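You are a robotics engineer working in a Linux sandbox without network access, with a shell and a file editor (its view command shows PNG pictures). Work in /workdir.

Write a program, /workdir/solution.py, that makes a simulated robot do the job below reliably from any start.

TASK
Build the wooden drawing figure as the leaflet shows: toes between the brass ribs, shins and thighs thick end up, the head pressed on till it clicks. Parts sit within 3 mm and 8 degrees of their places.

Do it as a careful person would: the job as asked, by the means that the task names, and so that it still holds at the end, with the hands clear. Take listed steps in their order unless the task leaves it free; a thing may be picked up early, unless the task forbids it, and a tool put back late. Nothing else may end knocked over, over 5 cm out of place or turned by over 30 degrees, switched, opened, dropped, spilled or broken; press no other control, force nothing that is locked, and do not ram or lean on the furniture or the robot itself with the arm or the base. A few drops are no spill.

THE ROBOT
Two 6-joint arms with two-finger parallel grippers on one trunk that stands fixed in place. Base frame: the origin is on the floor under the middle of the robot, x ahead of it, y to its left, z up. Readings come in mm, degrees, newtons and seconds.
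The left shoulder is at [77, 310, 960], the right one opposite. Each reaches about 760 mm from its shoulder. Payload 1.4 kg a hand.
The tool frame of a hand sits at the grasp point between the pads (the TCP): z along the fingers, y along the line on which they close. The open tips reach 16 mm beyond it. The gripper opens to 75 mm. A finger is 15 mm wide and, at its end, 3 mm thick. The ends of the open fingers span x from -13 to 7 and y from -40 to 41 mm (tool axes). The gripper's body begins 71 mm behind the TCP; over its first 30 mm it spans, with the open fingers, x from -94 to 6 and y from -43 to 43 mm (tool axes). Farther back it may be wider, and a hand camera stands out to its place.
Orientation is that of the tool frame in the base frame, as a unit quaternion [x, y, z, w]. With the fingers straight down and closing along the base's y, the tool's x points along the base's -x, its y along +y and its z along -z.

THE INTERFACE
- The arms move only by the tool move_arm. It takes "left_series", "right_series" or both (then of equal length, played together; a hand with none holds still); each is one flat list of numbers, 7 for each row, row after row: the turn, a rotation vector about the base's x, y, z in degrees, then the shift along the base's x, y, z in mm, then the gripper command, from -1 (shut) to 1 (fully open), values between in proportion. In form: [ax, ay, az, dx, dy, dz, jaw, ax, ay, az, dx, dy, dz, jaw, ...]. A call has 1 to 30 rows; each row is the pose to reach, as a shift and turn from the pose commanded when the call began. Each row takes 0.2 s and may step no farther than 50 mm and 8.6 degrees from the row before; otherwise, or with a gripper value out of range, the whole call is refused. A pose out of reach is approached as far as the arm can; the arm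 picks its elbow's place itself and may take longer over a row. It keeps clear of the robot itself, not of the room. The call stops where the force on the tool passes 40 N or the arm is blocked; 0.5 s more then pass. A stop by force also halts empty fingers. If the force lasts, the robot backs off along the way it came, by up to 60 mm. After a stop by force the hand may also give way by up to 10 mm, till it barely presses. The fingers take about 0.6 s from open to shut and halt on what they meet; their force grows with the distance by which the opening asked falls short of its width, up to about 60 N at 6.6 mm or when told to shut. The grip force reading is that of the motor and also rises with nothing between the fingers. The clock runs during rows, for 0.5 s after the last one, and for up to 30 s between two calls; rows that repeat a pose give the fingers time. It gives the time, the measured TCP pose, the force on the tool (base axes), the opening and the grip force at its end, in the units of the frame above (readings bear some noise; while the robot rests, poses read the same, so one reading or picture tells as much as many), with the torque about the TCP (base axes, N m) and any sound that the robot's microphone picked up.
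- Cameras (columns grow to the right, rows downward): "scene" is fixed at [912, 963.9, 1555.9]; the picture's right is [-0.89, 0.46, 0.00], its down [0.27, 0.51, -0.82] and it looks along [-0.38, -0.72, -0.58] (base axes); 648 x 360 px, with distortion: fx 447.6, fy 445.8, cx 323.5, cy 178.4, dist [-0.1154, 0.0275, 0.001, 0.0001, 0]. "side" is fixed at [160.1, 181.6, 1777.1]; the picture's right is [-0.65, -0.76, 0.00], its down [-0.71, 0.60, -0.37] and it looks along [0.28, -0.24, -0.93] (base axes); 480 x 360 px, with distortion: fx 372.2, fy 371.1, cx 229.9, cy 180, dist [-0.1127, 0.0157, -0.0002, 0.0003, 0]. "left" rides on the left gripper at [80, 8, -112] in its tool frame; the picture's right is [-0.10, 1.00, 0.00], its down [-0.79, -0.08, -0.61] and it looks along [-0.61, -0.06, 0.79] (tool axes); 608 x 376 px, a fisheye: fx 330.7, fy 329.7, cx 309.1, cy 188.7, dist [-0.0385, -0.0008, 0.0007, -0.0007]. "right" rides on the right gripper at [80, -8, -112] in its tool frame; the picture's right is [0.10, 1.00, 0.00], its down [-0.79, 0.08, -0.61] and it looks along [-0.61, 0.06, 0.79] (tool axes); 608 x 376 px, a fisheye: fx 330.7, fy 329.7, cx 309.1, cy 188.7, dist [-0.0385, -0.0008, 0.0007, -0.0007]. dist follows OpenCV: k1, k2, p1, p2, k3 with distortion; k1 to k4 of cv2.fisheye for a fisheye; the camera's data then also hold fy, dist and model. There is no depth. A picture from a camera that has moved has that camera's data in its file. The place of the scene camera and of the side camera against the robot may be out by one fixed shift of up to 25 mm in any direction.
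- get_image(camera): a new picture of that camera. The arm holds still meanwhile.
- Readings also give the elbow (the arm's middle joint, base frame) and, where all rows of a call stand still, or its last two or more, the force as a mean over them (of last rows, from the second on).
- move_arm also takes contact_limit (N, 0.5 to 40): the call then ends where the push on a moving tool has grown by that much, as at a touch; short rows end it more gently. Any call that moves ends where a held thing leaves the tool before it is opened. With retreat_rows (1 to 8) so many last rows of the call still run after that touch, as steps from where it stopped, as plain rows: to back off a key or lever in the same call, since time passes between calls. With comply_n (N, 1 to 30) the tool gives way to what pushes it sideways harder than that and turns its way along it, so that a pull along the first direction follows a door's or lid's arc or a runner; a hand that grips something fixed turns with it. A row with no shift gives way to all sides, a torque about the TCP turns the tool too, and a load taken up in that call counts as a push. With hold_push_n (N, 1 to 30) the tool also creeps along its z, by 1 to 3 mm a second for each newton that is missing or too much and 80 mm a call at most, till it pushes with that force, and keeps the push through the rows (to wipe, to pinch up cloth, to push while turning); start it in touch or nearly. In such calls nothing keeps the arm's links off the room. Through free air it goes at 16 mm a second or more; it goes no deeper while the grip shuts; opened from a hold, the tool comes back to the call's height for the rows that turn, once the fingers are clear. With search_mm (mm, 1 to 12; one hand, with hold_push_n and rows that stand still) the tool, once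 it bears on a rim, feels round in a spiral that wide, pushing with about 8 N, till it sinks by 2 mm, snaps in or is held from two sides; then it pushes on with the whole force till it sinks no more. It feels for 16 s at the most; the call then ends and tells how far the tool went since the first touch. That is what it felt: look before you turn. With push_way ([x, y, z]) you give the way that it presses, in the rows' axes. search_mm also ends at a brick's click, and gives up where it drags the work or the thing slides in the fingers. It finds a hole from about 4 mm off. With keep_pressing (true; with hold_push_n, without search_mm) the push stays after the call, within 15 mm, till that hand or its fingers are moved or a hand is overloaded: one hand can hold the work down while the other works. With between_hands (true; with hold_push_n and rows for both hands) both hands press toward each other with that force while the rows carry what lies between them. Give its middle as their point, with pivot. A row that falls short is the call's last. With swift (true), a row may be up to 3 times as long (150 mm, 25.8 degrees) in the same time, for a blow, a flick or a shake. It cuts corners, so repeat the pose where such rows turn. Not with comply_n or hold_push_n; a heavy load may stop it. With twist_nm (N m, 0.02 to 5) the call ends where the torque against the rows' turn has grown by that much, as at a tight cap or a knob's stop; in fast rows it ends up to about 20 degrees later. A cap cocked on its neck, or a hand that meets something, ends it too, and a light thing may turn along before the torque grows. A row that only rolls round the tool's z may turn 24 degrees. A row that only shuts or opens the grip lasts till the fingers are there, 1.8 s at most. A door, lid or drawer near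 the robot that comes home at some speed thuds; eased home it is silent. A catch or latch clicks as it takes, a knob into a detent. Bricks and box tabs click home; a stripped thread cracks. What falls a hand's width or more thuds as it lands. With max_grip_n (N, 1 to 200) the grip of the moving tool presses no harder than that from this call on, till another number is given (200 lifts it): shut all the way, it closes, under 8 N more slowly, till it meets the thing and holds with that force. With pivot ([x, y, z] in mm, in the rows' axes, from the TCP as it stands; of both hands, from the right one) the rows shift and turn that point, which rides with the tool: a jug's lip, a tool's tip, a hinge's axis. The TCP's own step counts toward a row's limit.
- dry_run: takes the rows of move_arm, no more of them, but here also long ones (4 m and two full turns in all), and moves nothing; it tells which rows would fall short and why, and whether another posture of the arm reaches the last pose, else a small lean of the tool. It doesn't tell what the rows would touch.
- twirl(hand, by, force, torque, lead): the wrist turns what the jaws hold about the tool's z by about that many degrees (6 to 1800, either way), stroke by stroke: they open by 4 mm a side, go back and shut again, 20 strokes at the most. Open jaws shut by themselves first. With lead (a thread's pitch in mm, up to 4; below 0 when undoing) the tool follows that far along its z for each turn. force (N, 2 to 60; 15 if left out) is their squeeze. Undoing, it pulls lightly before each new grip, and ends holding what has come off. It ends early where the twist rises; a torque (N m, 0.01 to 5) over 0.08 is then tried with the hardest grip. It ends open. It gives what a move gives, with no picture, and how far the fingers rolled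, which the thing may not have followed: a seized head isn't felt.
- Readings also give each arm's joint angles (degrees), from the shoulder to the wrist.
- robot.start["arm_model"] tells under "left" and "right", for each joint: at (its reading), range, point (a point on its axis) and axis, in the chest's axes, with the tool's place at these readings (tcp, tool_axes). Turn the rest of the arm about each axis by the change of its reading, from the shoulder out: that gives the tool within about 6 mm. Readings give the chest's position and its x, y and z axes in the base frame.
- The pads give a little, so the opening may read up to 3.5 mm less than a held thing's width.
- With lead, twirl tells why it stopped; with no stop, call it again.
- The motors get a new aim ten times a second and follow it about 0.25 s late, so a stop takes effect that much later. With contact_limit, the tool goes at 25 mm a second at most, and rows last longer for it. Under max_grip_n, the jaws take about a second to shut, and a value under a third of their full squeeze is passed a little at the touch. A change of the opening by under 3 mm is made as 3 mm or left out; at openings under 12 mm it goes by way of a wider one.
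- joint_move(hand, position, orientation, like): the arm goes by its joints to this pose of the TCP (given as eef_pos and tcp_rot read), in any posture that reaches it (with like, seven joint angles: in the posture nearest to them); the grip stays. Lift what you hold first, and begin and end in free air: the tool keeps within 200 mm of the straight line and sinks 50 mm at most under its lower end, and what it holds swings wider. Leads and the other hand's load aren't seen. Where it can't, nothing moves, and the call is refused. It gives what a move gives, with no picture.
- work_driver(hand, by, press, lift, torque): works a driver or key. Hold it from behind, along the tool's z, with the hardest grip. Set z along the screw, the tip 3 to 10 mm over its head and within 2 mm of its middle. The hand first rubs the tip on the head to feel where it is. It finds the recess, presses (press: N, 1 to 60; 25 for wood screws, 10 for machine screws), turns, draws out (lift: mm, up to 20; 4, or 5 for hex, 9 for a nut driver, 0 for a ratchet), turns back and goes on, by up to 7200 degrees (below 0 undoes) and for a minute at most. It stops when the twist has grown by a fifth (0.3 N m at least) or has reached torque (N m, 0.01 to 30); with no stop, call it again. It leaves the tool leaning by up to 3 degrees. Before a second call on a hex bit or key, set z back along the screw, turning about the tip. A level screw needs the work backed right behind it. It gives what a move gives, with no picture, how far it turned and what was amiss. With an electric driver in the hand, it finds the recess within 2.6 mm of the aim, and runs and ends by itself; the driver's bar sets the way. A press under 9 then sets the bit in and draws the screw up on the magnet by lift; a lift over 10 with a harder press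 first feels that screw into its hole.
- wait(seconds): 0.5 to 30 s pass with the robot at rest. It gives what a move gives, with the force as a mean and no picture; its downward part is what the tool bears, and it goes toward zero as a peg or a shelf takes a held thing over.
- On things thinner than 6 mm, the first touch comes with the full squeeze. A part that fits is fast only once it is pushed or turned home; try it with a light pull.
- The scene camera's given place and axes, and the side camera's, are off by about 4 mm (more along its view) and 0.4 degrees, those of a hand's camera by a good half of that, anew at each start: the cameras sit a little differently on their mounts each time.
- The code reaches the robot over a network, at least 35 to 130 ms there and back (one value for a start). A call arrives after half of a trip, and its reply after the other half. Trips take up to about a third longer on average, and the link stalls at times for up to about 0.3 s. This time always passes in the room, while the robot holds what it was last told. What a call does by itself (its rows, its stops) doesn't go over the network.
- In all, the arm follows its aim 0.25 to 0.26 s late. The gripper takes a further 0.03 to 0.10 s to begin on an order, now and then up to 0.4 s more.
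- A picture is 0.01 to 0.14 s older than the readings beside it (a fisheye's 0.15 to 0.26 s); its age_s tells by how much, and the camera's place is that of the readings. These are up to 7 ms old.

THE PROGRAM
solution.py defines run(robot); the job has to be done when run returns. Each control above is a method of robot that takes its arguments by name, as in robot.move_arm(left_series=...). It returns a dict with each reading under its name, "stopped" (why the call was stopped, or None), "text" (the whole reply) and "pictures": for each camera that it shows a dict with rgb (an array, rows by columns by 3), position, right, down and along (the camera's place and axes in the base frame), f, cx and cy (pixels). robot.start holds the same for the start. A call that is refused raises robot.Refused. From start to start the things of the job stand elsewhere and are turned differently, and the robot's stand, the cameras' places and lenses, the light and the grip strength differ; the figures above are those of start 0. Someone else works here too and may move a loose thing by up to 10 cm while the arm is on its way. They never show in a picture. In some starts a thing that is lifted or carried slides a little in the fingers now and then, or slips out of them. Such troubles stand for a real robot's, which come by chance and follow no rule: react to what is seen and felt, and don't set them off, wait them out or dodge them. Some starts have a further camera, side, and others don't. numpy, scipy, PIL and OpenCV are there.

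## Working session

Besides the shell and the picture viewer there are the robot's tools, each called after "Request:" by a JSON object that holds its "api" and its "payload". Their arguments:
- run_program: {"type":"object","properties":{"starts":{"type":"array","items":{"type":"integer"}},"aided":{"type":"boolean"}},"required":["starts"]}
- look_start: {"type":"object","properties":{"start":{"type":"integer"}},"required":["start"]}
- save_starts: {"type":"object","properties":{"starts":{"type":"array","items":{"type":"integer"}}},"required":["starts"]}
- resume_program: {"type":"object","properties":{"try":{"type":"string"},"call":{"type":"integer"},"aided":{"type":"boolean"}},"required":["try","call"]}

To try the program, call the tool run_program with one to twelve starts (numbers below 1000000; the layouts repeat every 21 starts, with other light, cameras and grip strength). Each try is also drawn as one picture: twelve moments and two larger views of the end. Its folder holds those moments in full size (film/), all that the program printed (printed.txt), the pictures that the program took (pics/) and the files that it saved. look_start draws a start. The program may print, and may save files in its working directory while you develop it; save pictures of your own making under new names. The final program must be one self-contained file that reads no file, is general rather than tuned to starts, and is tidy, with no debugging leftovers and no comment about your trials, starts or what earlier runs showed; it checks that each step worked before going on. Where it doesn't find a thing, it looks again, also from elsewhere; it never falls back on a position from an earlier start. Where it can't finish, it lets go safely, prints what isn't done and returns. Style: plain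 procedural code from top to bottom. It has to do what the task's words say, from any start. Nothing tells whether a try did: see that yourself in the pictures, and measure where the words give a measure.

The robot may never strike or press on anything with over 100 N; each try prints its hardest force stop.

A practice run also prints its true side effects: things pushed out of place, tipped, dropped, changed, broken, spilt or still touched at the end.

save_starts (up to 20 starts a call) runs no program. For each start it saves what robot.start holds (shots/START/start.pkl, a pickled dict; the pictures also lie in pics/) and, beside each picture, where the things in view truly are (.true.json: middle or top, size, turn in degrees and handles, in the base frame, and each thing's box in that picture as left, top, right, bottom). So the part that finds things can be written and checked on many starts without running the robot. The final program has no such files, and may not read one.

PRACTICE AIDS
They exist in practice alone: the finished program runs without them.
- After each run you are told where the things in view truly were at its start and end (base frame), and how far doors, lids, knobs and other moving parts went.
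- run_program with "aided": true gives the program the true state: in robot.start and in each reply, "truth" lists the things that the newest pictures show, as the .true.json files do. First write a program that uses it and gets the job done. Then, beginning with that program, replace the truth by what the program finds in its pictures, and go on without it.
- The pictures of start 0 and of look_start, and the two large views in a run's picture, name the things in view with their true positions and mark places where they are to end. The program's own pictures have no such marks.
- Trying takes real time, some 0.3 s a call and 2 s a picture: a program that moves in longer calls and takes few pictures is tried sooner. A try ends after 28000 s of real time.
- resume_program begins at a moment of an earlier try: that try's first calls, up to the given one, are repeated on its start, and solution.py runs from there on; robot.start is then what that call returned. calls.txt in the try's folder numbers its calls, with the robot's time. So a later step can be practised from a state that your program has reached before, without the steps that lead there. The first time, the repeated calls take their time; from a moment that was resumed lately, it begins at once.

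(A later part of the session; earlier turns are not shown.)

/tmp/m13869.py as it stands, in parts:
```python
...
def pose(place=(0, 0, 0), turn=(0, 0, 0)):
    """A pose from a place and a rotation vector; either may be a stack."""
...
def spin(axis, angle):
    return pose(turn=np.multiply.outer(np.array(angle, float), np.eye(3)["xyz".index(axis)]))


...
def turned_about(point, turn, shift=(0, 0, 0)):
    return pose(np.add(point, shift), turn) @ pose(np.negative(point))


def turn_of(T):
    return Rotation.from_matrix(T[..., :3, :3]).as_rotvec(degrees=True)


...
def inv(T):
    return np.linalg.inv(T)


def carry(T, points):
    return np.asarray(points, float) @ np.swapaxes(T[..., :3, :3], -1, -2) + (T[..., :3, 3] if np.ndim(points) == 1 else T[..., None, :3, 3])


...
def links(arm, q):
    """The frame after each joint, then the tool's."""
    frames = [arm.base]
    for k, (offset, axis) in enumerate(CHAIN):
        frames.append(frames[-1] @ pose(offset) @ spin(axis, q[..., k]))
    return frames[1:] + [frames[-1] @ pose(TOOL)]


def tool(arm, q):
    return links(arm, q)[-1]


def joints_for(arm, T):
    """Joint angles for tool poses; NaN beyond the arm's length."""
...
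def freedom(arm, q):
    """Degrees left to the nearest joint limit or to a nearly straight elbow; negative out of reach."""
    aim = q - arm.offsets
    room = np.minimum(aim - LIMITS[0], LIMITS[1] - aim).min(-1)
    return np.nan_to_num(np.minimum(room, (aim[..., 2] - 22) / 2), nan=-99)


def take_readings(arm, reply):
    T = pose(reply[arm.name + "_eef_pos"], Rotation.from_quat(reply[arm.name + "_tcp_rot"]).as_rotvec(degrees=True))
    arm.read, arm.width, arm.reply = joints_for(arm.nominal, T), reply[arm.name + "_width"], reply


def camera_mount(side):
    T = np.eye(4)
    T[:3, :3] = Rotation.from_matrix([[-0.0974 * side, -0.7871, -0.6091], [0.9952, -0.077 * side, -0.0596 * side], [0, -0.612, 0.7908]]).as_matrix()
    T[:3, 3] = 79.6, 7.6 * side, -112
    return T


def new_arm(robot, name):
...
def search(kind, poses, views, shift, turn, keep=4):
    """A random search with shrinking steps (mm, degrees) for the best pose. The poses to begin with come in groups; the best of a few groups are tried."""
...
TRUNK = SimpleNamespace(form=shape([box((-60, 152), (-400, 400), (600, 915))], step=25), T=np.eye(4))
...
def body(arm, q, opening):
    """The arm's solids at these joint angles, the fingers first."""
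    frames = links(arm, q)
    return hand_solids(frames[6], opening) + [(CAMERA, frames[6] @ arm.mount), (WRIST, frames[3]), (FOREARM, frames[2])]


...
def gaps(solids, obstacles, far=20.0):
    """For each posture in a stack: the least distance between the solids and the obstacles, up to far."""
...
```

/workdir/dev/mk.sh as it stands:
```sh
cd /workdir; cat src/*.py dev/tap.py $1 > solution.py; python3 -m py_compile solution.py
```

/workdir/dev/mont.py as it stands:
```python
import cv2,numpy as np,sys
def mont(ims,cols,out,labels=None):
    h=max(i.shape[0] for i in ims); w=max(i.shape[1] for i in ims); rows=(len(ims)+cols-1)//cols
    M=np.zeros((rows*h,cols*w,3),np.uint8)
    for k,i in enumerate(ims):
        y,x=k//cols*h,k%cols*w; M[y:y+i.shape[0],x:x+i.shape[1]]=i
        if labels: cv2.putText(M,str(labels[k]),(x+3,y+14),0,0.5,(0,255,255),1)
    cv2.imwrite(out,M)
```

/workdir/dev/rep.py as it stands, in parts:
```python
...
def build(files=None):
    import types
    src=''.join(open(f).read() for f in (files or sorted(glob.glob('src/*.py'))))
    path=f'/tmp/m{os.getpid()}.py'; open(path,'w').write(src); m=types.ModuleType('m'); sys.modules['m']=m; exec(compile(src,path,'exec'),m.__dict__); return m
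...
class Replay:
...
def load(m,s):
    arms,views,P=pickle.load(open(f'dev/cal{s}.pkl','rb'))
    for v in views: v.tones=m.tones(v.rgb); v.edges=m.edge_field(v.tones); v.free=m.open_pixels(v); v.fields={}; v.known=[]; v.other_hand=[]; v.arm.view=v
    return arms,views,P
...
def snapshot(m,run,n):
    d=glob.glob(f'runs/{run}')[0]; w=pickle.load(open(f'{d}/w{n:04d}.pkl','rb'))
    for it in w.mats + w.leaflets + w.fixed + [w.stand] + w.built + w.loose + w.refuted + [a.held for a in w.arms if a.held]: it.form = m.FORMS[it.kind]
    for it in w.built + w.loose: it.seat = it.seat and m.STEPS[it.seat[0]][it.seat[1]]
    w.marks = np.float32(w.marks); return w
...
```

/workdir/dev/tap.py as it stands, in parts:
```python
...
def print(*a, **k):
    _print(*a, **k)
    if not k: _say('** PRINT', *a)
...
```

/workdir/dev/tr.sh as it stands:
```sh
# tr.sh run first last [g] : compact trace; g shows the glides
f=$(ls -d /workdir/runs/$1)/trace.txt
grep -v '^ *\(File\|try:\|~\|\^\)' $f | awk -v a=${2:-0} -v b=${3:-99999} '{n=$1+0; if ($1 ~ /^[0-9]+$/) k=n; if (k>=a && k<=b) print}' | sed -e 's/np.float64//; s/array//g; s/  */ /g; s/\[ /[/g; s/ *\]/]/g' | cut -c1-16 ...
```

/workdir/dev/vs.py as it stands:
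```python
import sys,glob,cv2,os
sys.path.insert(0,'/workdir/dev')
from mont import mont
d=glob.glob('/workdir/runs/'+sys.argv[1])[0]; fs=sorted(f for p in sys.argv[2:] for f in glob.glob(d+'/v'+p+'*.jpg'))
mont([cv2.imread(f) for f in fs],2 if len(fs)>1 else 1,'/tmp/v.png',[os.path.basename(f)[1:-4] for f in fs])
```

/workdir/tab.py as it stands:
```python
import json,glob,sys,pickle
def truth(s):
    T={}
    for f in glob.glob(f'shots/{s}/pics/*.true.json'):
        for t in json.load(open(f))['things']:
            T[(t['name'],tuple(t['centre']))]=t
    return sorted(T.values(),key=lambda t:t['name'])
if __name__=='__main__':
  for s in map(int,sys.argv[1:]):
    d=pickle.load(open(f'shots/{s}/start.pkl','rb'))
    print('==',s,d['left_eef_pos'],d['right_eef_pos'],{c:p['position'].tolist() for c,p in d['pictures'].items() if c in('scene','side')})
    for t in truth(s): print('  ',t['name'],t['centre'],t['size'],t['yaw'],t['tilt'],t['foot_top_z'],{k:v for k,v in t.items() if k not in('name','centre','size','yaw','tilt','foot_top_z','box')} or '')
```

View /tmp/v.png

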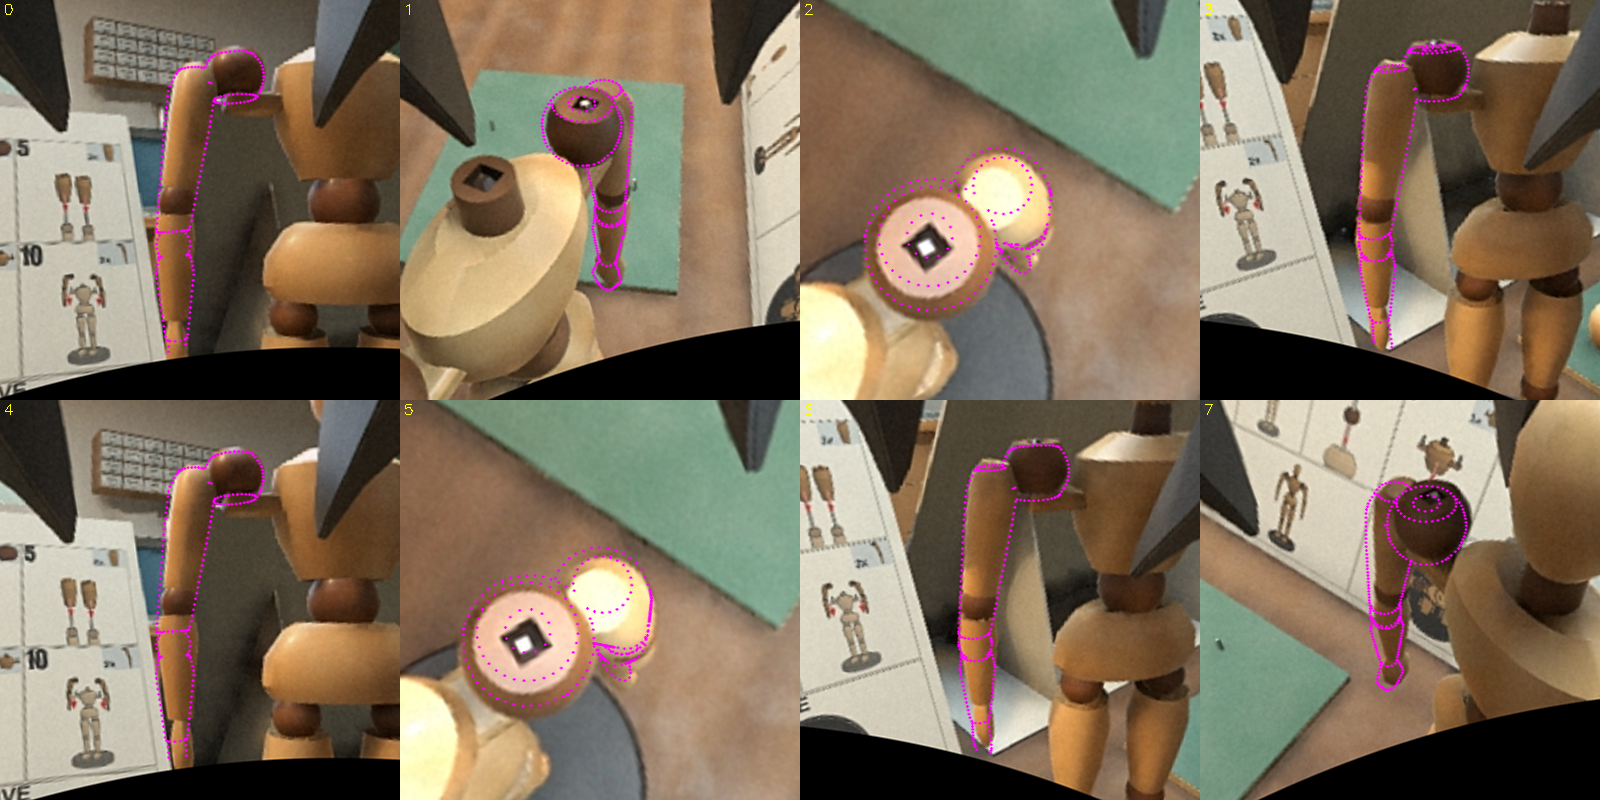

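```bash
cd /workdir; cat > dev/y2.py <<'E'
from rep import *
m=build(); run='034_start1'; w=snapshot(m,run,759); L=Replay(run).log
for i in range(764,773):
    n,k,r=L[i]
    print(i,n,{a:(len(b)//7 if 'series' in a else b) for a,b in k.items()}, r if isinstance(r,str) else (r.get('right_eef_pos'),r.get('right_joint angles'),r.get('right_elbow')))
print(L[769][2]['text'][:700])
arm=w.arms[1]
m.take_readings(arm,L[768][2]); T0=m.tool(arm.nominal,arm.read)
rows=np.reshape(L[769][1]['right_series'],(-1,7))
for j,r in enumerate(rows):
    T=m.turned_about(T0[:3,3],r[:3],r[3:6])@T0; q=m.joints_for(arm.nominal,T)
    if j>15: print(j+1,T[:3,3],q,[round(float(m.gaps([s],[m.TRUNK],100.)[0])) for s in m.body(arm,q[None],75.)])
E
cd dev && python3 y2.py; cd ..; grep -h "short by" runs/*/trace.txt | cut -c1-200 | head
```

```text
764 wait {'seconds': 0.5} ([541.5, -307.3, 820.9], [-5.8, 46.1, 0.0, 77.3, 38.3, 75.0, -2.7], [268.9, -321.0, 1143.3])
765 get_image {'camera': 'right'} (None, None, None)
766 move_arm {'right_series': 16} ([316.8, -327.2, 807.8], [-11.2, 31.6, 0.0, 110.3, 51.9, 81.7, -0.9], [215.2, -331.0, 1185.0])
767 wait {'seconds': 0.5} ([316.7, -327.1, 807.8], [-11.2, 31.6, 0.0, 110.3, 51.9, 81.7, -0.9], [215.2, -331.0, 1185.0])
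768 get_image {'camera': 'right'} (None, None, None)
769 move_arm {'right_series': 26} ([276.7, -358.2, 809.0], [-53.8, 27.7, 0.0, 140.9, 36.0, 20.5, -86.5], [144.1, -414.8, 1194.0])
770 wait {'seconds': 0.5} ([276.7, -358.2, 809.0], [-53.8, 27.8, 0.0, 140.9, 36.0, 20.5, -86.5], [144.1, -414.8, 1194.0])
771 wait {'seconds': 0.5} ([276.6, -358.2, 808.9], [-53.8, 27.8, 0.0, 140.9, 36.0, 20.5, -86.5], [144.1, -414.8, 1194.0])
772 joint_move {'hand': 'right', 'position': [276.60000000000014, -358.2000000000001, 808.9000000000001], 'orientation': [-0.11000896609612001, 0.8040655340116416, 0.3550289360374785, 0.46403782062363447], 'like': [-53.8, 27.8, 0.0, 140.9, 36.0, 20.5, -86.5]} it found no way there; nothing moved
clock: 1696.0
left_eef_pos: [233.0, 510.1, 1001.6]
left_tcp_rot: [-0.41, 0.907, 0.043, 0.091]
left_force: [0.4, 0.9, 1.1]
left_ft_torque: [-0.02, -0.04, -0.04]
left_width: 75.0
left_finger_force: 0.0
left_joint angles: [-50.3, -0.9, 0.0, 99.6, 69.7, 89.8, -1.7]
left_elbow: [70.1, 312.1, 1223.9]
right_eef_pos: [276.7, -358.2, 809.0]
right_tcp_rot: [-0.109, 0.805, 0.354, 0.464]
right_force: [1.1, 0.0, 1.7]
right_ft_torque: [0.1, 0.05, -0.03]
right_width: 75.0
right_finger_force: 0.0
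right_joint angles: [-53.8, 27.7, 0.0, 140.9, 36.0, 20.5, -86.5]
right_elbow: [144.1, -414.8, 1194.0]
right hand out of reach, approached as far as the arm can: row 24 (row 24: the arm would meet the robot's body; 
 420    !! None right hand out of reach, approached as far as the arm can: row 15 (row 15: the arm would meet the robot's body; short by 3.0 mm and 1.0 degrees)
 770    !! None right hand out of reach, approached as far as the arm can: row 24 (row 24: the arm would meet the robot's body; short by 17.0 mm and 3.0 degrees)Traceback (most recent call last):
  File "/workdir/dev/y2.py", line 8, in <module>
    m.take_readings(arm,L[768][2]); T0=m.tool(arm.nominal,arm.read)
    ~~~~~~~~~~~~~~~^^^^^^^^^^^^^^^
  File "/tmp/m13892.py", line 328, in take_readings
    T = pose(reply[arm.name + "_eef_pos"], Rotation.from_quat(reply[arm.name + "_tcp_rot"]).as_rotvec(degrees=True))
             ~~~~~^^^^^^^^^^^^^^^^^^^^^^^
KeyError: 'right_eef_pos'
```

```bash
cd /workdir; grep -l "short by" runs/*/trace.txt; cat > dev/y2.py <<'E'
from rep import *
m=build()
for run in [f.split('/')[1] for f in glob.glob('runs/*/trace.txt') if 'short by' in open(f).read()]:
  w=pickle.load(open(sorted(glob.glob(f'runs/{run}/w*.pkl'))[0],'rb')); L=Replay(run).log
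  for i,(n,k,r) in enumerate(L):
    if n=='move_arm' and not isinstance(r,str) and 'short by' in r['text']:
        name=[a for a in k if 'series' in a][0][:-7]; arm=w.arms[name=='right']
        p=[x[2] for x in L[:i] if x[0]!='get_image'][-1]
        m.take_readings(arm,p); T0=m.tool(arm.nominal,arm.read); print(run,i,[l for l in r['text'].split('\n') if 'short by' in l], r[name+'_eef_pos'])
        rows=np.reshape(k[name+'_series'],(-1,7))
        for j,r in enumerate(rows):
            T=m.turned_about(T0[:3,3],r[:3],r[3:6])@T0; q=m.joints_for(arm.nominal,T); F=m.links(arm.nominal,q)
            if j>len(rows)-9: print(j+1,T[:3,3],q.round(),F[3][:3,3].round(),F[4][:3,3].round(),[round(float(m.gaps([s],[m.TRUNK],100.)[0])) for s in m.body(arm,q[None],75.)])
E
cd dev && python3 y2.py
```

```text
runs/029_start5/trace.txt
runs/034_start1/trace.txt
029_start5 419 ["right hand out of reach, approached as far as the arm can: row 15 (row 15: the arm would meet the robot's body; short by 3.0 mm and 1.0 degrees)"] [261.0, -239.0, 986.8]
14 [ 267.64 -250.38  987.36] [ 11. -47. 140.  42.  -4.  -4.] [ 132. -286. 1187.] [ 183. -276. 1135.] [91, 78, 90, 69, 100, 100]
15 [ 261.62 -233.33  985.  ] [ 16. -51. 143.  39.  -5.  -4.] [ 120. -283. 1177.] [ 173. -269. 1128.] [87, 71, 81, 63, 100, 100]
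16 [ 254.55 -216.83  982.57] [ 20. -55. 146.  37.  -5.  -4.] [ 108. -282. 1166.] [ 162. -262. 1120.] [83, 66, 72, 56, 100, 100]
17 [ 246.49 -200.9   980.01] [ 25. -58. 149.  35.  -5.  -4.] [  98. -282. 1155.] [ 152. -257. 1112.] [79, 58, 65, 47, 100, 100]
18 [ 262.93 -195.1   966.72] [ 25. -52. 151.  28.  -4.  -3.] [ 116. -274. 1144.] [ 169. -248. 1101.] [78, 58, 65, 36, 100, 100]
19 [ 276.09 -187.44  954.92] [ 26. -48. 153.  22.  -3.  -3.] [ 129. -266. 1133.] [ 182. -240. 1089.] [86, 56, 65, 24, 91, 100]
20 [ 276.09 -187.44  954.92] [ 26. -48. 153.  22.  -3.  -3.] [ 129. -266. 1133.] [ 182. -240. 1089.] [86, 56, 65, 24, 91, 100]
21 [ 276.09 -187.44  954.92] [ 26. -48. 153.  22.  -3.  -3.] [ 129. -266. 1133.] [ 182. -240. 1089.] [86, 56, 65, 24, 91, 100]
034_start1 769 ["right hand out of reach, approached as far as the arm can: row 24 (row 24: the arm would meet the robot's body; short by 17.0 mm and 3.0 degrees)"] [276.7, -358.2, 809.0]
19 [ 338.82 -313.96  859.23] [-34.  24. 127.  45. -72. -74.] [ 307. -467. 1015.] [ 289. -455.  944.] [100, 60, 76, 44, 75, 97]
20 [ 341.98 -315.78  864.26] [-35.  24. 129.  45. -76. -79.] [ 299. -470. 1011.] [ 282. -457.  941.] [100, 63, 77, 51, 67, 89]
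21 [ 321.13 -333.72  840.07] [-41.  26. 132.  42. -73. -82.] [ 273. -486.  991.] [ 254. -469.  922.] [93, 55, 58, 33, 52, 86]
22 [ 302.33 -348.62  825.49] [-47.  27. 136.  40. -71. -84.] [ 245. -497.  979.] [ 225. -476.  911.] [82, 65, 46, 25, 47, 79]
23 [ 282.66 -359.47  812.46] [-52.  28. 139.  38. -70. -87.] [ 216. -504.  968.] [ 197. -479.  901.] [72, 49, 35, 16, 31, 63]
24 [ 262.87 -366.28  801.06] [-58.  29. 143.  35. -68. -89.] [ 188. -506.  959.] [ 170. -478.  893.] [56, 30, 17, 16, 22, 54]
25 [ 262.87 -366.28  801.06] [-58.  29. 143.  35. -68. -89.] [ 188. -506.  959.] [ 170. -478.  893.] [56, 30, 17, 16, 22, 54]
26 [ 262.87 -366.28  801.06] [-58.  29. 143.  35. -68. -89.] [ 188. -506.  959.] [ 170. -478.  893.] [56, 30, 17, 16, 22, 54]
```

```bash
cd /workdir; cat > dev/x3.py <<'E'

def _run(robot):
    import re
    dice = np.random.default_rng(1); out = []
    for name in ('left', 'right'):
        arm = new_arm(robot, name); n = 0
        while n < 170:
            place = dice.uniform((170, -450, 760), (330, 650, 1020)) * (1, arm.side, 1)
            T = pose(place) @ spin('z', dice.uniform(-180, 180)) @ spin('y', 180 - dice.uniform(-20, 95)) @ spin('z', dice.uniform(-30, 30))
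            q = joints_for(arm, T)
            if freedom(arm, q) < 2: continue
            T1 = pose((130, 0, 40)) @ T; q1 = joints_for(arm, T1)
            if freedom(arm, q1) < 2: continue
            path = np.vstack([np.linspace(arm.read, q1, 12)[1:], np.linspace(q1, q, 20)[1:]])
            g = gaps(body(arm, path, 75.), [TRUNK], 100.)
            if g[:12].min() < 55 or g[-1] > 20: continue
            start, poses = tool(arm.nominal, arm.aim), tool(arm.nominal, path)
            rows = np.c_[turn_of(poses @ inv(start)), poses[:, :3, 3] - start[:3, 3], np.ones(len(poses))]
            n += 1
            try: r = robot.dry_run(**{name + '_series': rows.ravel().tolist()})['text']
            except robot.Refused as e: r = 'REFUSED ' + str(e)
            out.append((name, arm.base, path, r))
    _pickle.dump(out, open('dry.pkl', 'wb')); print(out[0][3][:400]); print(out[1][3][:400])
E
sed -i 's/odd = \[l for l in r\[.text.\]/odd = [l for l in ("" if name == "dry_run" else r["text"])/; s/if r\[.stopped.\] or odd: _say(.   !!., r\[.stopped.\]/if r.get("stopped") or odd: _say("   !!", r["stopped"]/' dev/tap.py; grep -n "odd" dev/tap.py; sh dev/mk.sh dev/x3.py
```

```text
19:                odd = [l for l in ("" if name == "dry_run" else r["text"]).split('\n') if any(w in l.lower() for w in ('sound', 'heard', 'click', 'thud', 'short by', 'stopped', 'left the'))]
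20:                if r.get("stopped") or odd: _say("   !!", r["stopped"], ' / '.join(odd)[:200])
```

Request:
{"api": "run_program", "payload": {"starts": [1]}}

```text
start 1: the program ran to its end; ended at 45 s after 340 calls; force stops 0; side effects: none; picture: runs/035_start1/film.png
truly, at the start (base frame, mm): figure stand middle [495.0, 15.0, 817.0], turned -167.0 degrees; wooden foot middle [549.0, 304.0, 743.0], turned 155.0 degrees; wooden foot middle [480.0, 445.0, 738.0], turned 67.0 degrees; wooden shin middle [373.0, 252.0, 759.0], turned -145.0 degrees; wooden shin middle [430.0, 352.0, 759.0], turned -90.0 degrees; small joint ball middle [336.0, 108.0, 736.0], turned 77.0 degrees; small joint ball middle [554.0, 239.0, 739.0], turned 85.0 degrees; wooden thigh middle [500.0, 232.0, 766.0], turned -90.0 degrees; wooden thigh middle [360.0, 292.0, 766.0], turned -90.0 degrees; small joint ball middle [354.0, 32.0, 736.0], turned 119.0 degrees; small joint ball middle [291.0, 216.0, 736.0], turned 42.0 degrees; wooden pelvis middle [367.0, -442.0, 781.0], turned 148.0 degrees; large waist ball middle [551.0, -305.0, 742.0], turned -100.0 degrees; wooden chest middle [289.0, -323.0, 759.0], turned -119.0 degrees; wooden arm middle [490.0, -283.0, 811.0], turned -90.0 degrees; wooden arm middle [490.0, -228.0, 811.0], turned 90.0 degrees
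truly, at the end (base frame, mm): figure stand middle [495.0, 15.0, 817.0], turned -167.0 degrees; wooden foot middle [549.0, 304.0, 743.0], turned 155.0 degrees; wooden foot middle [480.0, 445.0, 738.0], turned 67.0 degrees; wooden shin middle [373.0, 252.0, 759.0], turned -145.0 degrees; wooden shin middle [430.0, 352.0, 759.0], turned -90.0 degrees; small joint ball middle [336.0, 108.0, 736.0], turned 77.0 degrees; small joint ball middle [554.0, 239.0, 739.0], turned 85.0 degrees; wooden thigh middle [500.0, 232.0, 766.0], turned -90.0 degrees; wooden thigh middle [360.0, 292.0, 766.0], turned -90.0 degrees; small joint ball middle [354.0, 32.0, 736.0], turned 119.0 degrees; small joint ball middle [291.0, 216.0, 736.0], turned 42.0 degrees; wooden pelvis middle [367.0, -442.0, 781.0], turned 148.0 degrees; large waist ball middle [551.0, -305.0, 742.0], turned -100.0 degrees; wooden chest middle [289.0, -323.0, 759.0], turned -119.0 degrees; wooden arm middle [490.0, -283.0, 811.0], turned -90.0 degrees; wooden arm middle [490.0, -228.0, 811.0], turned 90.0 degrees
left hand would fall short: row 10, 11, 12, 13, 14, 15, 16, 17, 18, 19, 20 (row 10: the arm would meet the other arm; short by 26.0 mm and 7.0 degrees; another posture of the arm reaches the last pose)
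every row is in reach
```

```bash
cd /workdir; cat > dev/y3.py <<'E'
from rep import *
import re
m=build(); D=pickle.load(open('runs/035_start1/dry.pkl','rb'))
from collections import Counter
print(Counter(re.search(r'\(row \d+: ([^;]*)',t).group(1) if '(row' in t else t[:40] for _,_,_,t in D))
OK=[];BAD=[]
for name,base,path,t in D:
    arm=m.SimpleNamespace(base=base,mount=m.camera_mount(1 if name=='left' else -1))
    k=int(re.search(r'\(row (\d+)',t).group(1))-1 if '(row' in t else len(path)
    if k<12: continue
    OK+=[(arm,q) for q in path[max(k-3,0):k]]
    if "robot's body" in t: BAD.append((arm,path[k]))
pickle.dump((OK,BAD),open('dev/dry.pkl','wb'))
def G(a,q): return [float(m.gaps([s],[m.TRUNK],100.)[0]) for s in m.body(a,q[None],75.)]
go=np.array([G(*x) for x in OK]); gb=np.array([G(*x) for x in BAD]); print(len(go),len(gb))
print(np.percentile(go.min(1),[0,5,25,50,75]),np.percentile(gb.min(1),[0,25,50,75,95,100]))
for (a,q),g in sorted(zip(BAD,gb),key=lambda x:-x[1].min())[::3]:
    F=m.links(a,q); print(g.round(),F[6][:3,3].round(),F[4][:3,3].round(),m.carry(F[6],a.mount[:3,3]).round(),q.round())
E
cd dev && python3 y3.py
```

```text
Counter({'every row is in reach': 198, "the arm would meet the robot's body": 79, 'the arm would meet the other arm': 63})
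846 79
[-32.25 -12.22   2.34  11.66  19.41] [-36.74  -8.8   -0.1    5.45  15.19  19.56]
[ 61.  20.  26.  48.  92. 100.] [210. 355. 879.] [ 240.  363. 1048.] [131. 315. 984.] [ 19. -15. 141.  50.  -3.  -9.]
[16. 88. 25. 51. 39. 84.] [ 248. -426.  826.] [ 177. -488.  969.] [ 258. -381.  955.] [-58.   6. 144.  31. -19.  70.]
[ 9. 71. 17. 68. 35. 51.] [250.  60. 769.] [248.  50. 941.] [304. 145. 863.] [-53.  26. 125.  26.  11.  63.]
[ 65. 100.  45.   8.  28.  74.] [319. -84. 842.] [230. -13. 970.] [184. -57. 851.] [ 59.  25. 117.  36.  55.  61.]
[100. 100.  24.   7.  12.  41.] [320.  53. 836.] [204.  11. 955.] [183.  58. 830.] [ 65.  24. 129. -17.  44.  64.]
[65.  6. 15. 20. 40. 77.] [ 199. -399.  796.] [ 248. -364.  957.] [ 154. -452.  915.] [-19.   5. 149.  31.   4. -59.]
[ 69. 100.  69.   6.  43.  58.] [280.  72. 773.] [260.  57. 943.] [184. 126. 856.] [-50.  24. 128.  14. -13. -16.]
[58. 97. 37.  5. 24. 48.] [289.  19. 829.] [216.  93. 965.] [183. 106. 835.] [-53.   9. 151. -31.  -9. -17.]
[ 5. 90. 12. 55. 36. 83.] [ 255. -364.  798.] [ 237. -382.  968.] [ 296. -281.  900.] [-25.   0. 150.  29.   7.  98.]
[93.  4. 15. 37. 21. 64.] [231. 369. 808.] [202. 332. 973.] [205. 248. 867.] [ 13. -19. 164.  18. -24. -72.]
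[ 59. 100.  23.   4.   9.  30.] [287. 266. 801.] [215. 375. 912.] [181. 352. 783.] [ 26.  10. 167. -24.  59.  37.]
[ 3. 81. 11. 35. 25. 71.] [217. 406. 783.] [222. 414. 955.] [158. 497. 868.] [ 35.   4. 150.  28.  16.  86.]
[ 4. 81.  7.  8.  2. 53.] [237. 274. 805.] [185. 331. 958.] [181. 394. 839.] [ 14. -20. 169.  13.  38.  74.]
[63. -0.  9. 76. 42. 40.] [208.  36. 776.] [265. -69. 900.] [287. -76. 767.] [ 48.  31. 135. -13. -54. -61.]
[-2. 85. 10. 44. 31. 85.] [228. 349. 808.] [211. 339. 979.] [238. 448. 903.] [ 15. -12. 157.  34.  12. 112.]
[ -3.  34.  28.  22. 100. 100.] [ 184. -279.  908.] [ 163. -212. 1064.] [  95. -183.  951.] [ 41. -26. 144.  72.  37.  87.]
[74. -4.  3. 44.  9. 54.] [243.  40. 801.] [203. -25. 954.] [255. -89. 847.] [ 63.  19. 136. -13.  -8. -39.]
[ -5.  84.  10.  42.  53. 100.] [202. 263. 829.] [232. 281. 997.] [211. 377. 905.] [ -6.  -9. 150.  46.  22.  76.]
[ 81.  -7.   6.  39.  82. 100.] [ 203. -250.  864.] [ 210. -211. 1031.] [ 196. -333.  973.] [ 31. -16. 146.  50.  -1. -49.]
[ 75.  -9.   7.  56.  86. 100.] [ 203. -352.  865.] [ 202. -336. 1036.] [ 222. -447.  962.] [ -14.  -23.  148.   58.   -9. -111.]
[ 34.  -9.   4.  42.  79. 100.] [189. 194. 864.] [ 206.  215. 1033.] [110. 148. 966.] [-30. -19. 147.  48.  -5. -68.]
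[ 55. -11.   0.  16.  56.  92.] [200. -24. 840.] [ 218.   -1. 1009.] [ 155. -102.  944.] [ 62.  20. 113.  41.   0.   7.]
[ 78. -12.   7.  44.  81. 100.] [197. -73. 865.] [ 194.  -35. 1033.] [ 206. -156.  974.] [ 63.  11. 120.  47.  -0. -28.]
[-14.  45.   0.  52.  71. 100.] [207.  66. 850.] [ 206.   40. 1020.] [252. 147. 952.] [-61.  12. 121.  45.   7.  50.]
[ 40. -16.  -5.  25.  80. 100.] [194. 133. 860.] [ 187.  148. 1031.] [116.  66. 951.] [ -50.  -11.  142.   46.  -13. -100.]
[-21.   5.   1.  53.  73. 100.] [195. -11. 854.] [ 180.  -14. 1025.] [282.  34. 951.] [-69.  19. 111.  47.   9.  80.]
[ 45.  45.  20. -37.  40.  59.] [ 253. -446.  887.] [ 131. -411. 1003.] [ 132. -382.  871.] [-57. -42. 172.  -7. -31.  -3.]
```

```bash
cd /workdir; f(){ sh dev/tr.sh $1 | grep -v '^ *[-0-9. ]*\]*$' | grep -v "find_stand\|fit_figure" | grep -B$2 -A$3 "Setback" | cut -c1-150; }; f 034_start17 9 2; echo; f 034_start6 7 4
```

```text
 656 == advance ball 1
 662 examine ball conf 0.53 [602.1 280.5 733.8] tilt 2.1 hd -6.0 [53, 50] 
 662 take ball left pitch 48>48 w 18 stop 4 cost 2.6 seat [460.8 -13.4 881.]
 666 take ball conf 0.55 [602.1 280.7 732.7] tilt 0.0 hd -5.9 [55] 
 672 width 16.6
 672 thread ball left pitch 48 stop 4
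 683 fit_hold ball conf 0.39 [467.7 -14.6 916.6] tilt 16.5 hd 8.1 [35, 42, 35] [26. 38.]
 683 in hand [-0.5 -1.1 -4.4] [1. -16.5 -5.3] off [-0.9 -2.5 18.4] [-2.8 -16.2 0.]
 683 == advance ball 1
 683 ** PRINT Setback: no grip gets a ball to its place
 683 == recover
 686 == advance ball 1
 686 thread ball left pitch 48 stop 4
 696 fit_hold ball conf 0.42 [463.8 -12.7 925.2] tilt 155.6 hd -175.1 [37, 38, 48] [28. 38.]
 696 in hand [-1.2 -0.9 -2.9] [3.9 -24. -5.3] off [-5.8 -1. 13.9] [-4.9 -23.9 0.]
 696 == advance ball 1
 696 thread ball left pitch 25 stop 0
 706 fit_hold ball conf 0.28 [469.8 -12.4 924.6] tilt 176.8 hd 87.1 [22, 31, 33] [21. 20.]
 706 ** PRINT Setback: the ball isn't seen in the hand
 706 == recover
 709 == advance ball 1
 709 thread ball left pitch 23 stop 4
 719 fit_hold ball conf 0.28 [472.3 -18.5 926.7] tilt 152.8 hd 94.9 [24, 25, 27] [31. 41.]
 719 ** PRINT Setback: the ball isn't seen in the hand
 719 == recover
 809 STOCK 28 [463.9 5.2 724.5] 109 [('arm', 547, -233, 0), ('arm', 543, -301, 0), ('chest', 388, -339, 50), ('head', 553, -176, 26), ('pelvis', 426, 
 809 == advance ball 1
 809 ** PRINT Setback: no grip gets a ball to its place
 809 == recover
 811 == advance ball 1

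 887 SEAT chest
 887 == advance arm 2
 894 examine arm conf 0.60 [543.6 -450.7 849.1] tilt 3.7 hd 81.1 [67, 52] 
 894 take arm right pitch -64>-61 w 12.9 stop 0 cost 4.7 seat [428. -65.1 921.]
 899 take arm conf 0.52 [543.6 -451.1 848.5] tilt 3.7 hd 81.3 [52] 
 908 width 11.9
 908 thread arm right pitch -61 stop 0
 911 ** PRINT Setback: the left camera can't get a view of the arm
 911 == recover
 915 == advance arm 2
 915 thread arm right pitch -61 stop 0
 919 ** PRINT Setback: the left camera can't get a view of the arm
 919 == recover
 923 == advance arm 2
 923 set_down right [348.8 -251.7 758.9]
 928 == advance arm 2
```

```bash
cd /workdir; f(){ sh dev/tr.sh $1 0 860 | grep -v '^ *[-0-9. ]*\]*$' | grep -v "find_stand\|fit_figure" | grep -B$2 -A$3 "Setback" | cut -c1-150; }; f 034_start4 10 6
```

```text
 105 thread foot right pitch 12 stop 108
 116 fit_hold foot conf 0.59 [450.5 -100.7 917.5] tilt 2.0 hd -116.1 [59, 48, 62] [145. 146.]
 116 in hand [1.2 0.2 -0.8] [-1.5 0.5 1.1] off [-2.5 -0.7 13.5] [2. -0.4 0.]
 131 fit_hold foot conf 0.53 [452.2 -100.4 895.5] tilt 1.4 hd -116.5 [58, 41, 44] [113. 113.]
 131 in hand [0.3 0. -0.3] [1.6 0.6 -0.3] off [-0.3 -0.5 -9.1] [-1.1 0.9 0.2]
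 134 !! None heard: thud
 143 check_seat foot conf 0.65 [453.2 -101.1 747.1] tilt 0.4 hd -115.3 [71, 57] 
 143 SEAT foot
 143 == advance foot 1
 151 examine foot conf 0.56 [431.1 41.7 735.] tilt 38.6 hd 91.2 [56, 55] 
 151 ** PRINT Setback: no grip gets a foot to its place
 151 == recover
 154 == advance foot 1
 154 take foot left pitch 15>15 w 45 stop 0 cost 32.2 REST [313.2 17.6 749.1]
 158 take foot conf 0.61 [431.3 42.1 733.9] tilt 38.6 hd 91.6 [61] 
 164 width 43.6
 164 set_down left [313.2 17.6 749.1]
--
 740 fit_hold ball conf 0.49 [451.7 -98.2 895.] tilt 2.6 hd -150.4 [55, 42, 38] [20. 25.]
 740 in hand [0.3 0.3 -0.4] [0.4 2.6 2.1] off [0.1 -0.8 -9.7] [2.6 0.6 -0.]
 752 check_seat ball conf 0.68 [452.2 -100.8 871.] tilt 2.0 hd -151.7 [72, 53] 
 752 SEAT ball
 752 == advance pelvis 1
 758 examine waist conf 0.66 [289.2 -149.6 729.1] tilt 3.3 hd -8.9 [61, 68] 
 764 examine chest conf 0.60 [357.6 -380.7 738.] tilt 0.3 hd 118.5 [59, 61] 
 770 examine head conf 0.66 [484.9 -237.9 738.4] tilt 0.7 hd -2.8 [66, 63] 
 776 examine pelvis conf 0.56 [273.3 -368.5 729.3] tilt 0.1 hd -172.5 [51, 61] 
 776 take pelvis right pitch 48>48 w 4.8 stop 0 cost 1.1 seat [455.7 -82.3 940.6]
 777 ** PRINT Setback: the right arm finds no free way
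 777 == recover
 780 == advance pelvis 1
 780 take pelvis right pitch 42>42 w 4.8 stop 0 cost 1.4 seat [455.9 -82.4 941.1]
 784 take pelvis conf 0.53 [273.3 -368.5 728.3] tilt 0.0 hd -172.6 [53] 
 790 width 4.0
 790 thread pelvis right pitch 42 stop 0
```

```bash
cd /workdir; python3 dev/vs.py 034_start17 0683 0696 0706 0719 0821 0832 0846; python3 - <<'E'
import pickle
L=pickle.load(open('/workdir/runs/034_start17/log.pkl','rb'))
print([(i,L[i][2]['left_width']) for i in range(668,850,6) if L[i][0]!='get_image'])
E
```

```text
[(668, 30.1), (680, 16.6), (686, 16.6), (692, 16.6), (710, 16.6), (716, 16.6), (722, 16.6), (728, 16.6), (734, 16.6), (740, 16.6), (746, 16.6), (752, 16.6), (758, 16.6), (764, 16.6), (770, 16.6), (776, 16.6), (782, 16.6), (788, 16.6), (794, 16.6), (800, 16.6), (806, 16.6), (812, 16.5), (818, 16.5), (824, 16.5), (830, 16.5), (836, 16.5), (842, 16.5), (848, 29.4)]
```

View /tmp/v.png

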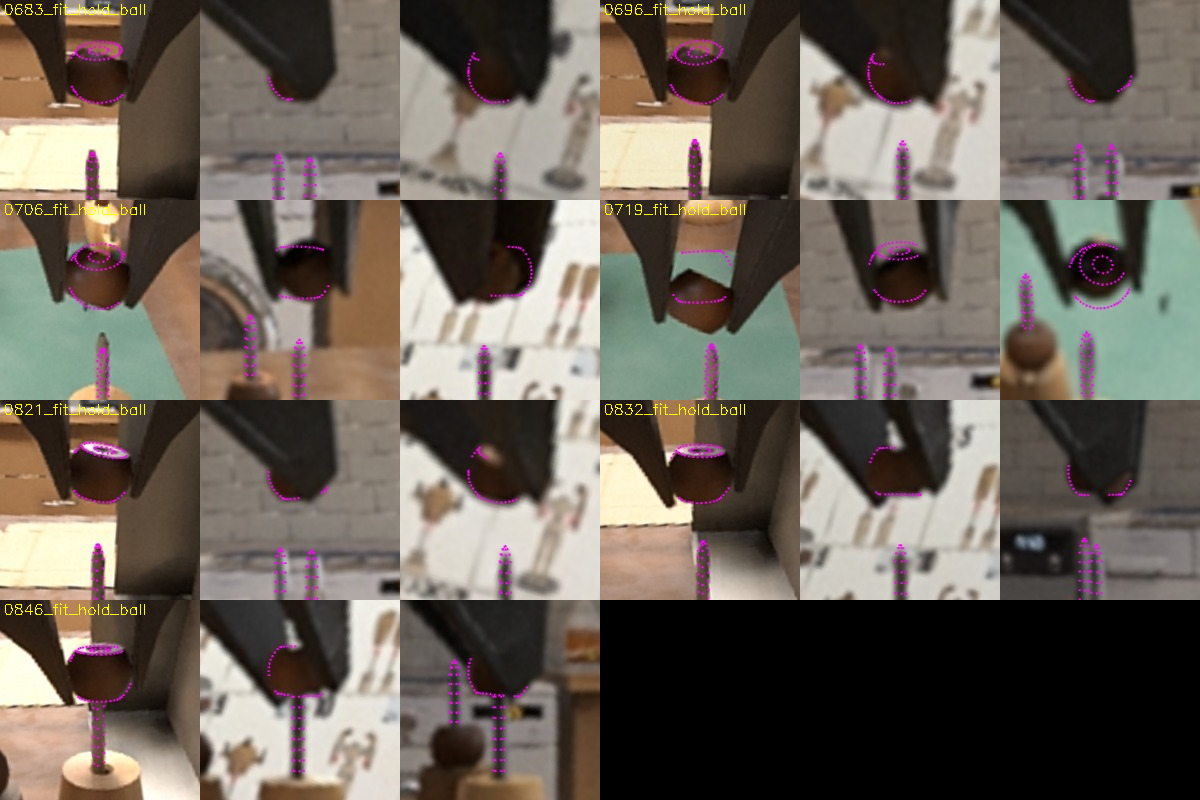

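```bash
cd /workdir; for r in runs/0*; do grep -E "thread |press |fit_hold|in hand" $r/trace.txt 2>/dev/null | sed -e 's/  */ /g; s/\[ /[/g; s/ *\]/]/g' | awk -v r=${r#runs/} '/thread |press /{match($0,/pitch [-0-9]+/); p=substr($0,RSTART,RLENGTH)} /fit_hold/{n=split($0,a,"["); sc=a[n]; gsub(/[\]]/,"",sc); split(sc,s," "); k=$1" "$3" "$5} /in hand/{ if (s[2]>s[1]*1.15+5) {sub(/ off.*/,""); sub(/.*in hand/,""); print r,k,p,"["sc"]",$0}}'; done; cat runs/0*/trace.txt | grep -c "in hand"; grep -h "left the tool" runs/0*/trace.txt | cut -c1-120
```

```text
029_start5 295 shin 0.65 pitch 60 [101. 127.]  [0.8 0.2 1.8] [-2.5 7. -2.6]
029_start7 345 shin 0.55 pitch 60 [64. 80.]  [1.1 -0.3 -2.4] [2.4 -8.2 4.4]
029_start7 385 shin 0.69 pitch 60 [88. 114.]  [-0.2 -0.3 -3.] [0.4 -2.5 1.]
029_start7 405 shin 0.63 pitch 60 [86. 104.]  [0.2 0.1 0.3] [-4.5 2. -2.6]
029_start7 961 chest 0.51 pitch 60 [173. 208.]  [-0.3 0. 0.5] [-0.1 0.5 0.3]
034_start17 376 ball 0.43 pitch 42 [34. 54.]  [0.7 -1.4 0.1] [1.5 12.8 2.]
034_start17 683 ball 0.39 pitch 48 [26. 38.]  [-0.5 -1.1 -4.4] [1. -16.5 -5.3]
034_start17 696 ball 0.42 pitch 48 [28. 38.]  [-1.2 -0.9 -2.9] [3.9 -24. -5.3]
034_start17 821 ball 0.60 pitch 48 [30. 41.]  [0.3 0. -4.] [-7.7 -10.9 7.2]
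034_start17 905 pelvis 0.52 pitch 54 [83. 250.]  [6.1 0.1 6.2] [-2.4 -3.1 -1.5]
034_start17 961 waist 0.61 pitch 48 [49. 65.]  [-2.4 0.1 -1.2] [6.1 0.8 4.9]
034_start17 1089 arm 0.36 pitch 48 [60. 107.]  [-3. -0.4 -6.1] [-1.5 1. -5.1]
034_start4 693 ball 0.50 pitch 90 [29. 57.]  [-0.1 -0.4 1.4] [4.7 39.6 -7.1]
034_start4 848 waist 0.56 pitch -30 [59. 87.]  [0. 0.2 0.3] [1.4 1.5 3.2]
034_start4 1067 head 0.45 pitch 54 [37. 75.]  [0.1 -0.2 1.8] [-0.8 12.8 3.7]
034_start6 1054 arm 0.44 pitch 84 [88. 109.]  [-1.1 -0.9 0.4] [-3.3 -0. 0.9]
205
 993    !! stopped in row 23 (right hand): the held thing left the tool; the commanded pose is now the measured one hear
```

```bash
cd /workdir; for r in 034_start4 034_start6 034_start17 034_start1 029_start5 029_start7; do echo $r $(grep -E "fit_figure stand|SEAT" runs/$r/trace.txt | sed -E 's/.*fit_figure.*hd ([-0-9.]+).*/\1/; s/.*SEAT (.).*/[\1]/'); done
```

```text
034_start4 -116.0 -116.6 -115.9 [f] -115.5 -115.6 -114.8 [f] -115.4 -116.8 -115.9 [s] -116.0 -115.8 -115.9 [s] -116.4 -116.8 -115.8 [b] -116.3 -117.0 -115.9 [b] -115.9 -115.7 -116.7 [t] -116.6 -117.4 -117.3 [t] -117.4 -116.9 -116.0 [b] -116.4 -116.9 -117.1 -116.9 [b] -117.0 -118.2 -118.0 [p] [w] [c] [a] [a] [h] [a]
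034_start6 -62.9 -62.0 -62.9 [f] -62.3 -63.3 -63.4 [f] -62.8 -62.0 -63.3 [s] -61.7 -63.3 -62.9 [s] -62.7 -62.2 -63.2 [b] -62.3 -62.9 -62.9 [b] -62.6 -62.7 -62.5 [t] -63.2 -63.4 -62.6 [t] -62.9 -62.4 -62.0 [b] -63.2 -63.7 -63.4 [b] -62.9 -63.2 -62.4 [p] [w] [c] [a] [a] [h] [a] [a]
034_start17 108.9 108.7 108.6 [f] 108.9 109.6 108.8 [f] 109.4 109.3 108.6 [s] 109.5 108.6 109.2 [s] 107.8 106.4 106.9 107.1 [b] 108.9 108.7 109.1 [b] 108.8 108.8 110.3 [t] 111.4 110.2 109.0 [t] 108.7 108.7 109.8 [b] 108.0 107.7 108.6 108.3 107.4 107.8 108.0 108.0 [b] 107.9 108.6 108.2 [p] [w] [c] [a] [a] [h] [a] [a]
034_start1 -167.3 -167.5 -167.9 [f] -167.2 -167.0 -167.2 [f] -167.6 -167.3 -167.5 [s] -167.0 -166.9 -166.9 [s] -166.6 -166.8 -166.6 [b] -165.8 -165.1 -166.0 [b] -164.4 -163.7 -166.2 [t] -167.0 -166.4 -166.1 [t] -166.6 -167.2 -166.7 [b] -166.4 -166.5 -165.6 [b]
029_start5 -85.2 -85.6 -85.0 [f] -85.9 -86.4 -85.1 [f] -85.1 -85.9 -86.0 [s] -85.6 -85.5 -85.4 [s] -85.6 -84.1 -85.5 [b] -85.3 -85.8 -85.8 -85.4 [b] -85.0 -84.9 -86.0 [t] -86.2 -84.7 -85.5 [t] -85.9 -86.5 -86.4 [b] -85.7 -86.2 -86.6 [b] -86.1 -85.7 -86.8 [p] [w] [c] [a]
029_start7 -72.3 -72.0 -73.7 -73.1 [f] -73.6 -73.1 -72.9 [f] -73.5 -73.3 -73.8 [s] -73.8 -74.2 -73.0 [s] -74.1 -74.6 -74.0 [b] -74.4 -74.4 -73.6 [b] -73.9 -73.9 -73.6 [t] -72.8 -74.1 -74.5 [t] -74.7 -74.8 -74.6 [b] -74.5 -74.4 -73.6 [b] -74.3 -74.7 -75.5 [p] [w] [c]
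```

```bash
cd /workdir; rm -rf /tmp/src_v5; cp -r src /tmp/src_v5; cat dev/ed.py; cat dev/plan1.py dev/all.sh
```

```text
def sub(f,a,b,n=1):
    f='/workdir/src/'+f if '/' not in f else f
    s=open(f).read(); assert s.count(a)>=1,(f,a); open(f,'w').write(s.replace(a,b) if n==0 else s.replace(a,b,n))
def between(f,a,b,new):
    f='/workdir/src/'+f if '/' not in f else f
    s=open(f).read(); i=s.index(a); j=s.index(b,i+1) if b else len(s); open(f,'w').write(s[:i]+new+s[j:])
from rep import *
m=build()
def pitch(T): return np.degrees(np.arccos(np.clip(-T[2,2],-1,1)))*(1 if T[2,0]<0 else -1)
def show(kind,p,d,t): return f' {kind}'+(f'{"+"*d}:{p.arm.name[0]} {pitch(p.start):.0f}'+(f'>{pitch(p.end):.0f}' if abs(pitch(p.end)-pitch(p.start))>5 else '')+(f' f{p.stop:.0f}' if p.stop else '')+(f' c{p.cost:.0f}' if p.cost>3 else '')+(f' w{p.grip.width:.0f}' if kind in('foot','pelvis','chest','arm') else '') if p else ':FAIL')+(f' t{time.time()-t:.0f}' if time.time()-t>8 else '')+' |'
for s in map(int,sys.argv[1:]):
    w,views=offline_world(m,s); line=''; t0=time.time(); w.setbacks=0; w.dice=np.random.default_rng(0)
    for it in w.loose: it.rise=m.RISE; it.lay=None; it.seat=None
    while left:=m.open_seats(w):
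        kind=left[0].kind
        if kind=='pelvis':
            for step in m.STEPS[6:8]+m.STEPS[9:]:
                it=next(x for x in w.loose if x.kind==step[0].kind); later=m.foreseen(w,step); t=time.time()
                for _ in range(3):
                    if m.plan_move(later,it,step[0],0): break
                    for d in (1,2):
                        if p:=m.plan_move(w,it,step[0],d,later): break
                    line+=' AHEAD'+show(it.kind,p,d,t)
                    if not p: break
                    it.T=p.end@m.inv(p.grip.T)
        its=[x for x in w.loose if x.kind==kind]; t=time.time()
        for d in range(3):
            for it in its:
                p=m.best_plan(w,it,left,d); P=[(p,p.seat or left[0])] if p else []
                if P: break
            if P: break
        p,seat=min(P,key=lambda e:e[0].cost) if P else (None,left[0])
        if not p: pickle.dump((w.loose,w.built,w.vacated,it),open(f'/tmp/fail{s}{kind}.pkl','wb'))
        if not p or d or p.cost>4.5 or time.time()-t>12 or kind in ('foot','arm'): line+=show(kind,p,d,t)
        w.loose=[x for x in w.loose if x is not it]; w.vacated.append(it.T[:3,3]); w.built.append(m.thing(kind,m.seat_pose(w,seat))); w.built[-1].seat=seat
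    print(s,line,'%.0fs'%(time.time()-t0),flush=True)
export OMP_NUM_THREADS=1 OPENBLAS_NUM_THREADS=1
python3 $1 0 1 2 3 4 5 6 7 ${2:+11 15} > /tmp/c1.txt 2>&1 & python3 $1 8 9 10 12 13 18 19 20 ${2:+16} > /tmp/c2.txt 2>&1; wait; cat /tmp/c1.txt /tmp/c2.txt
```

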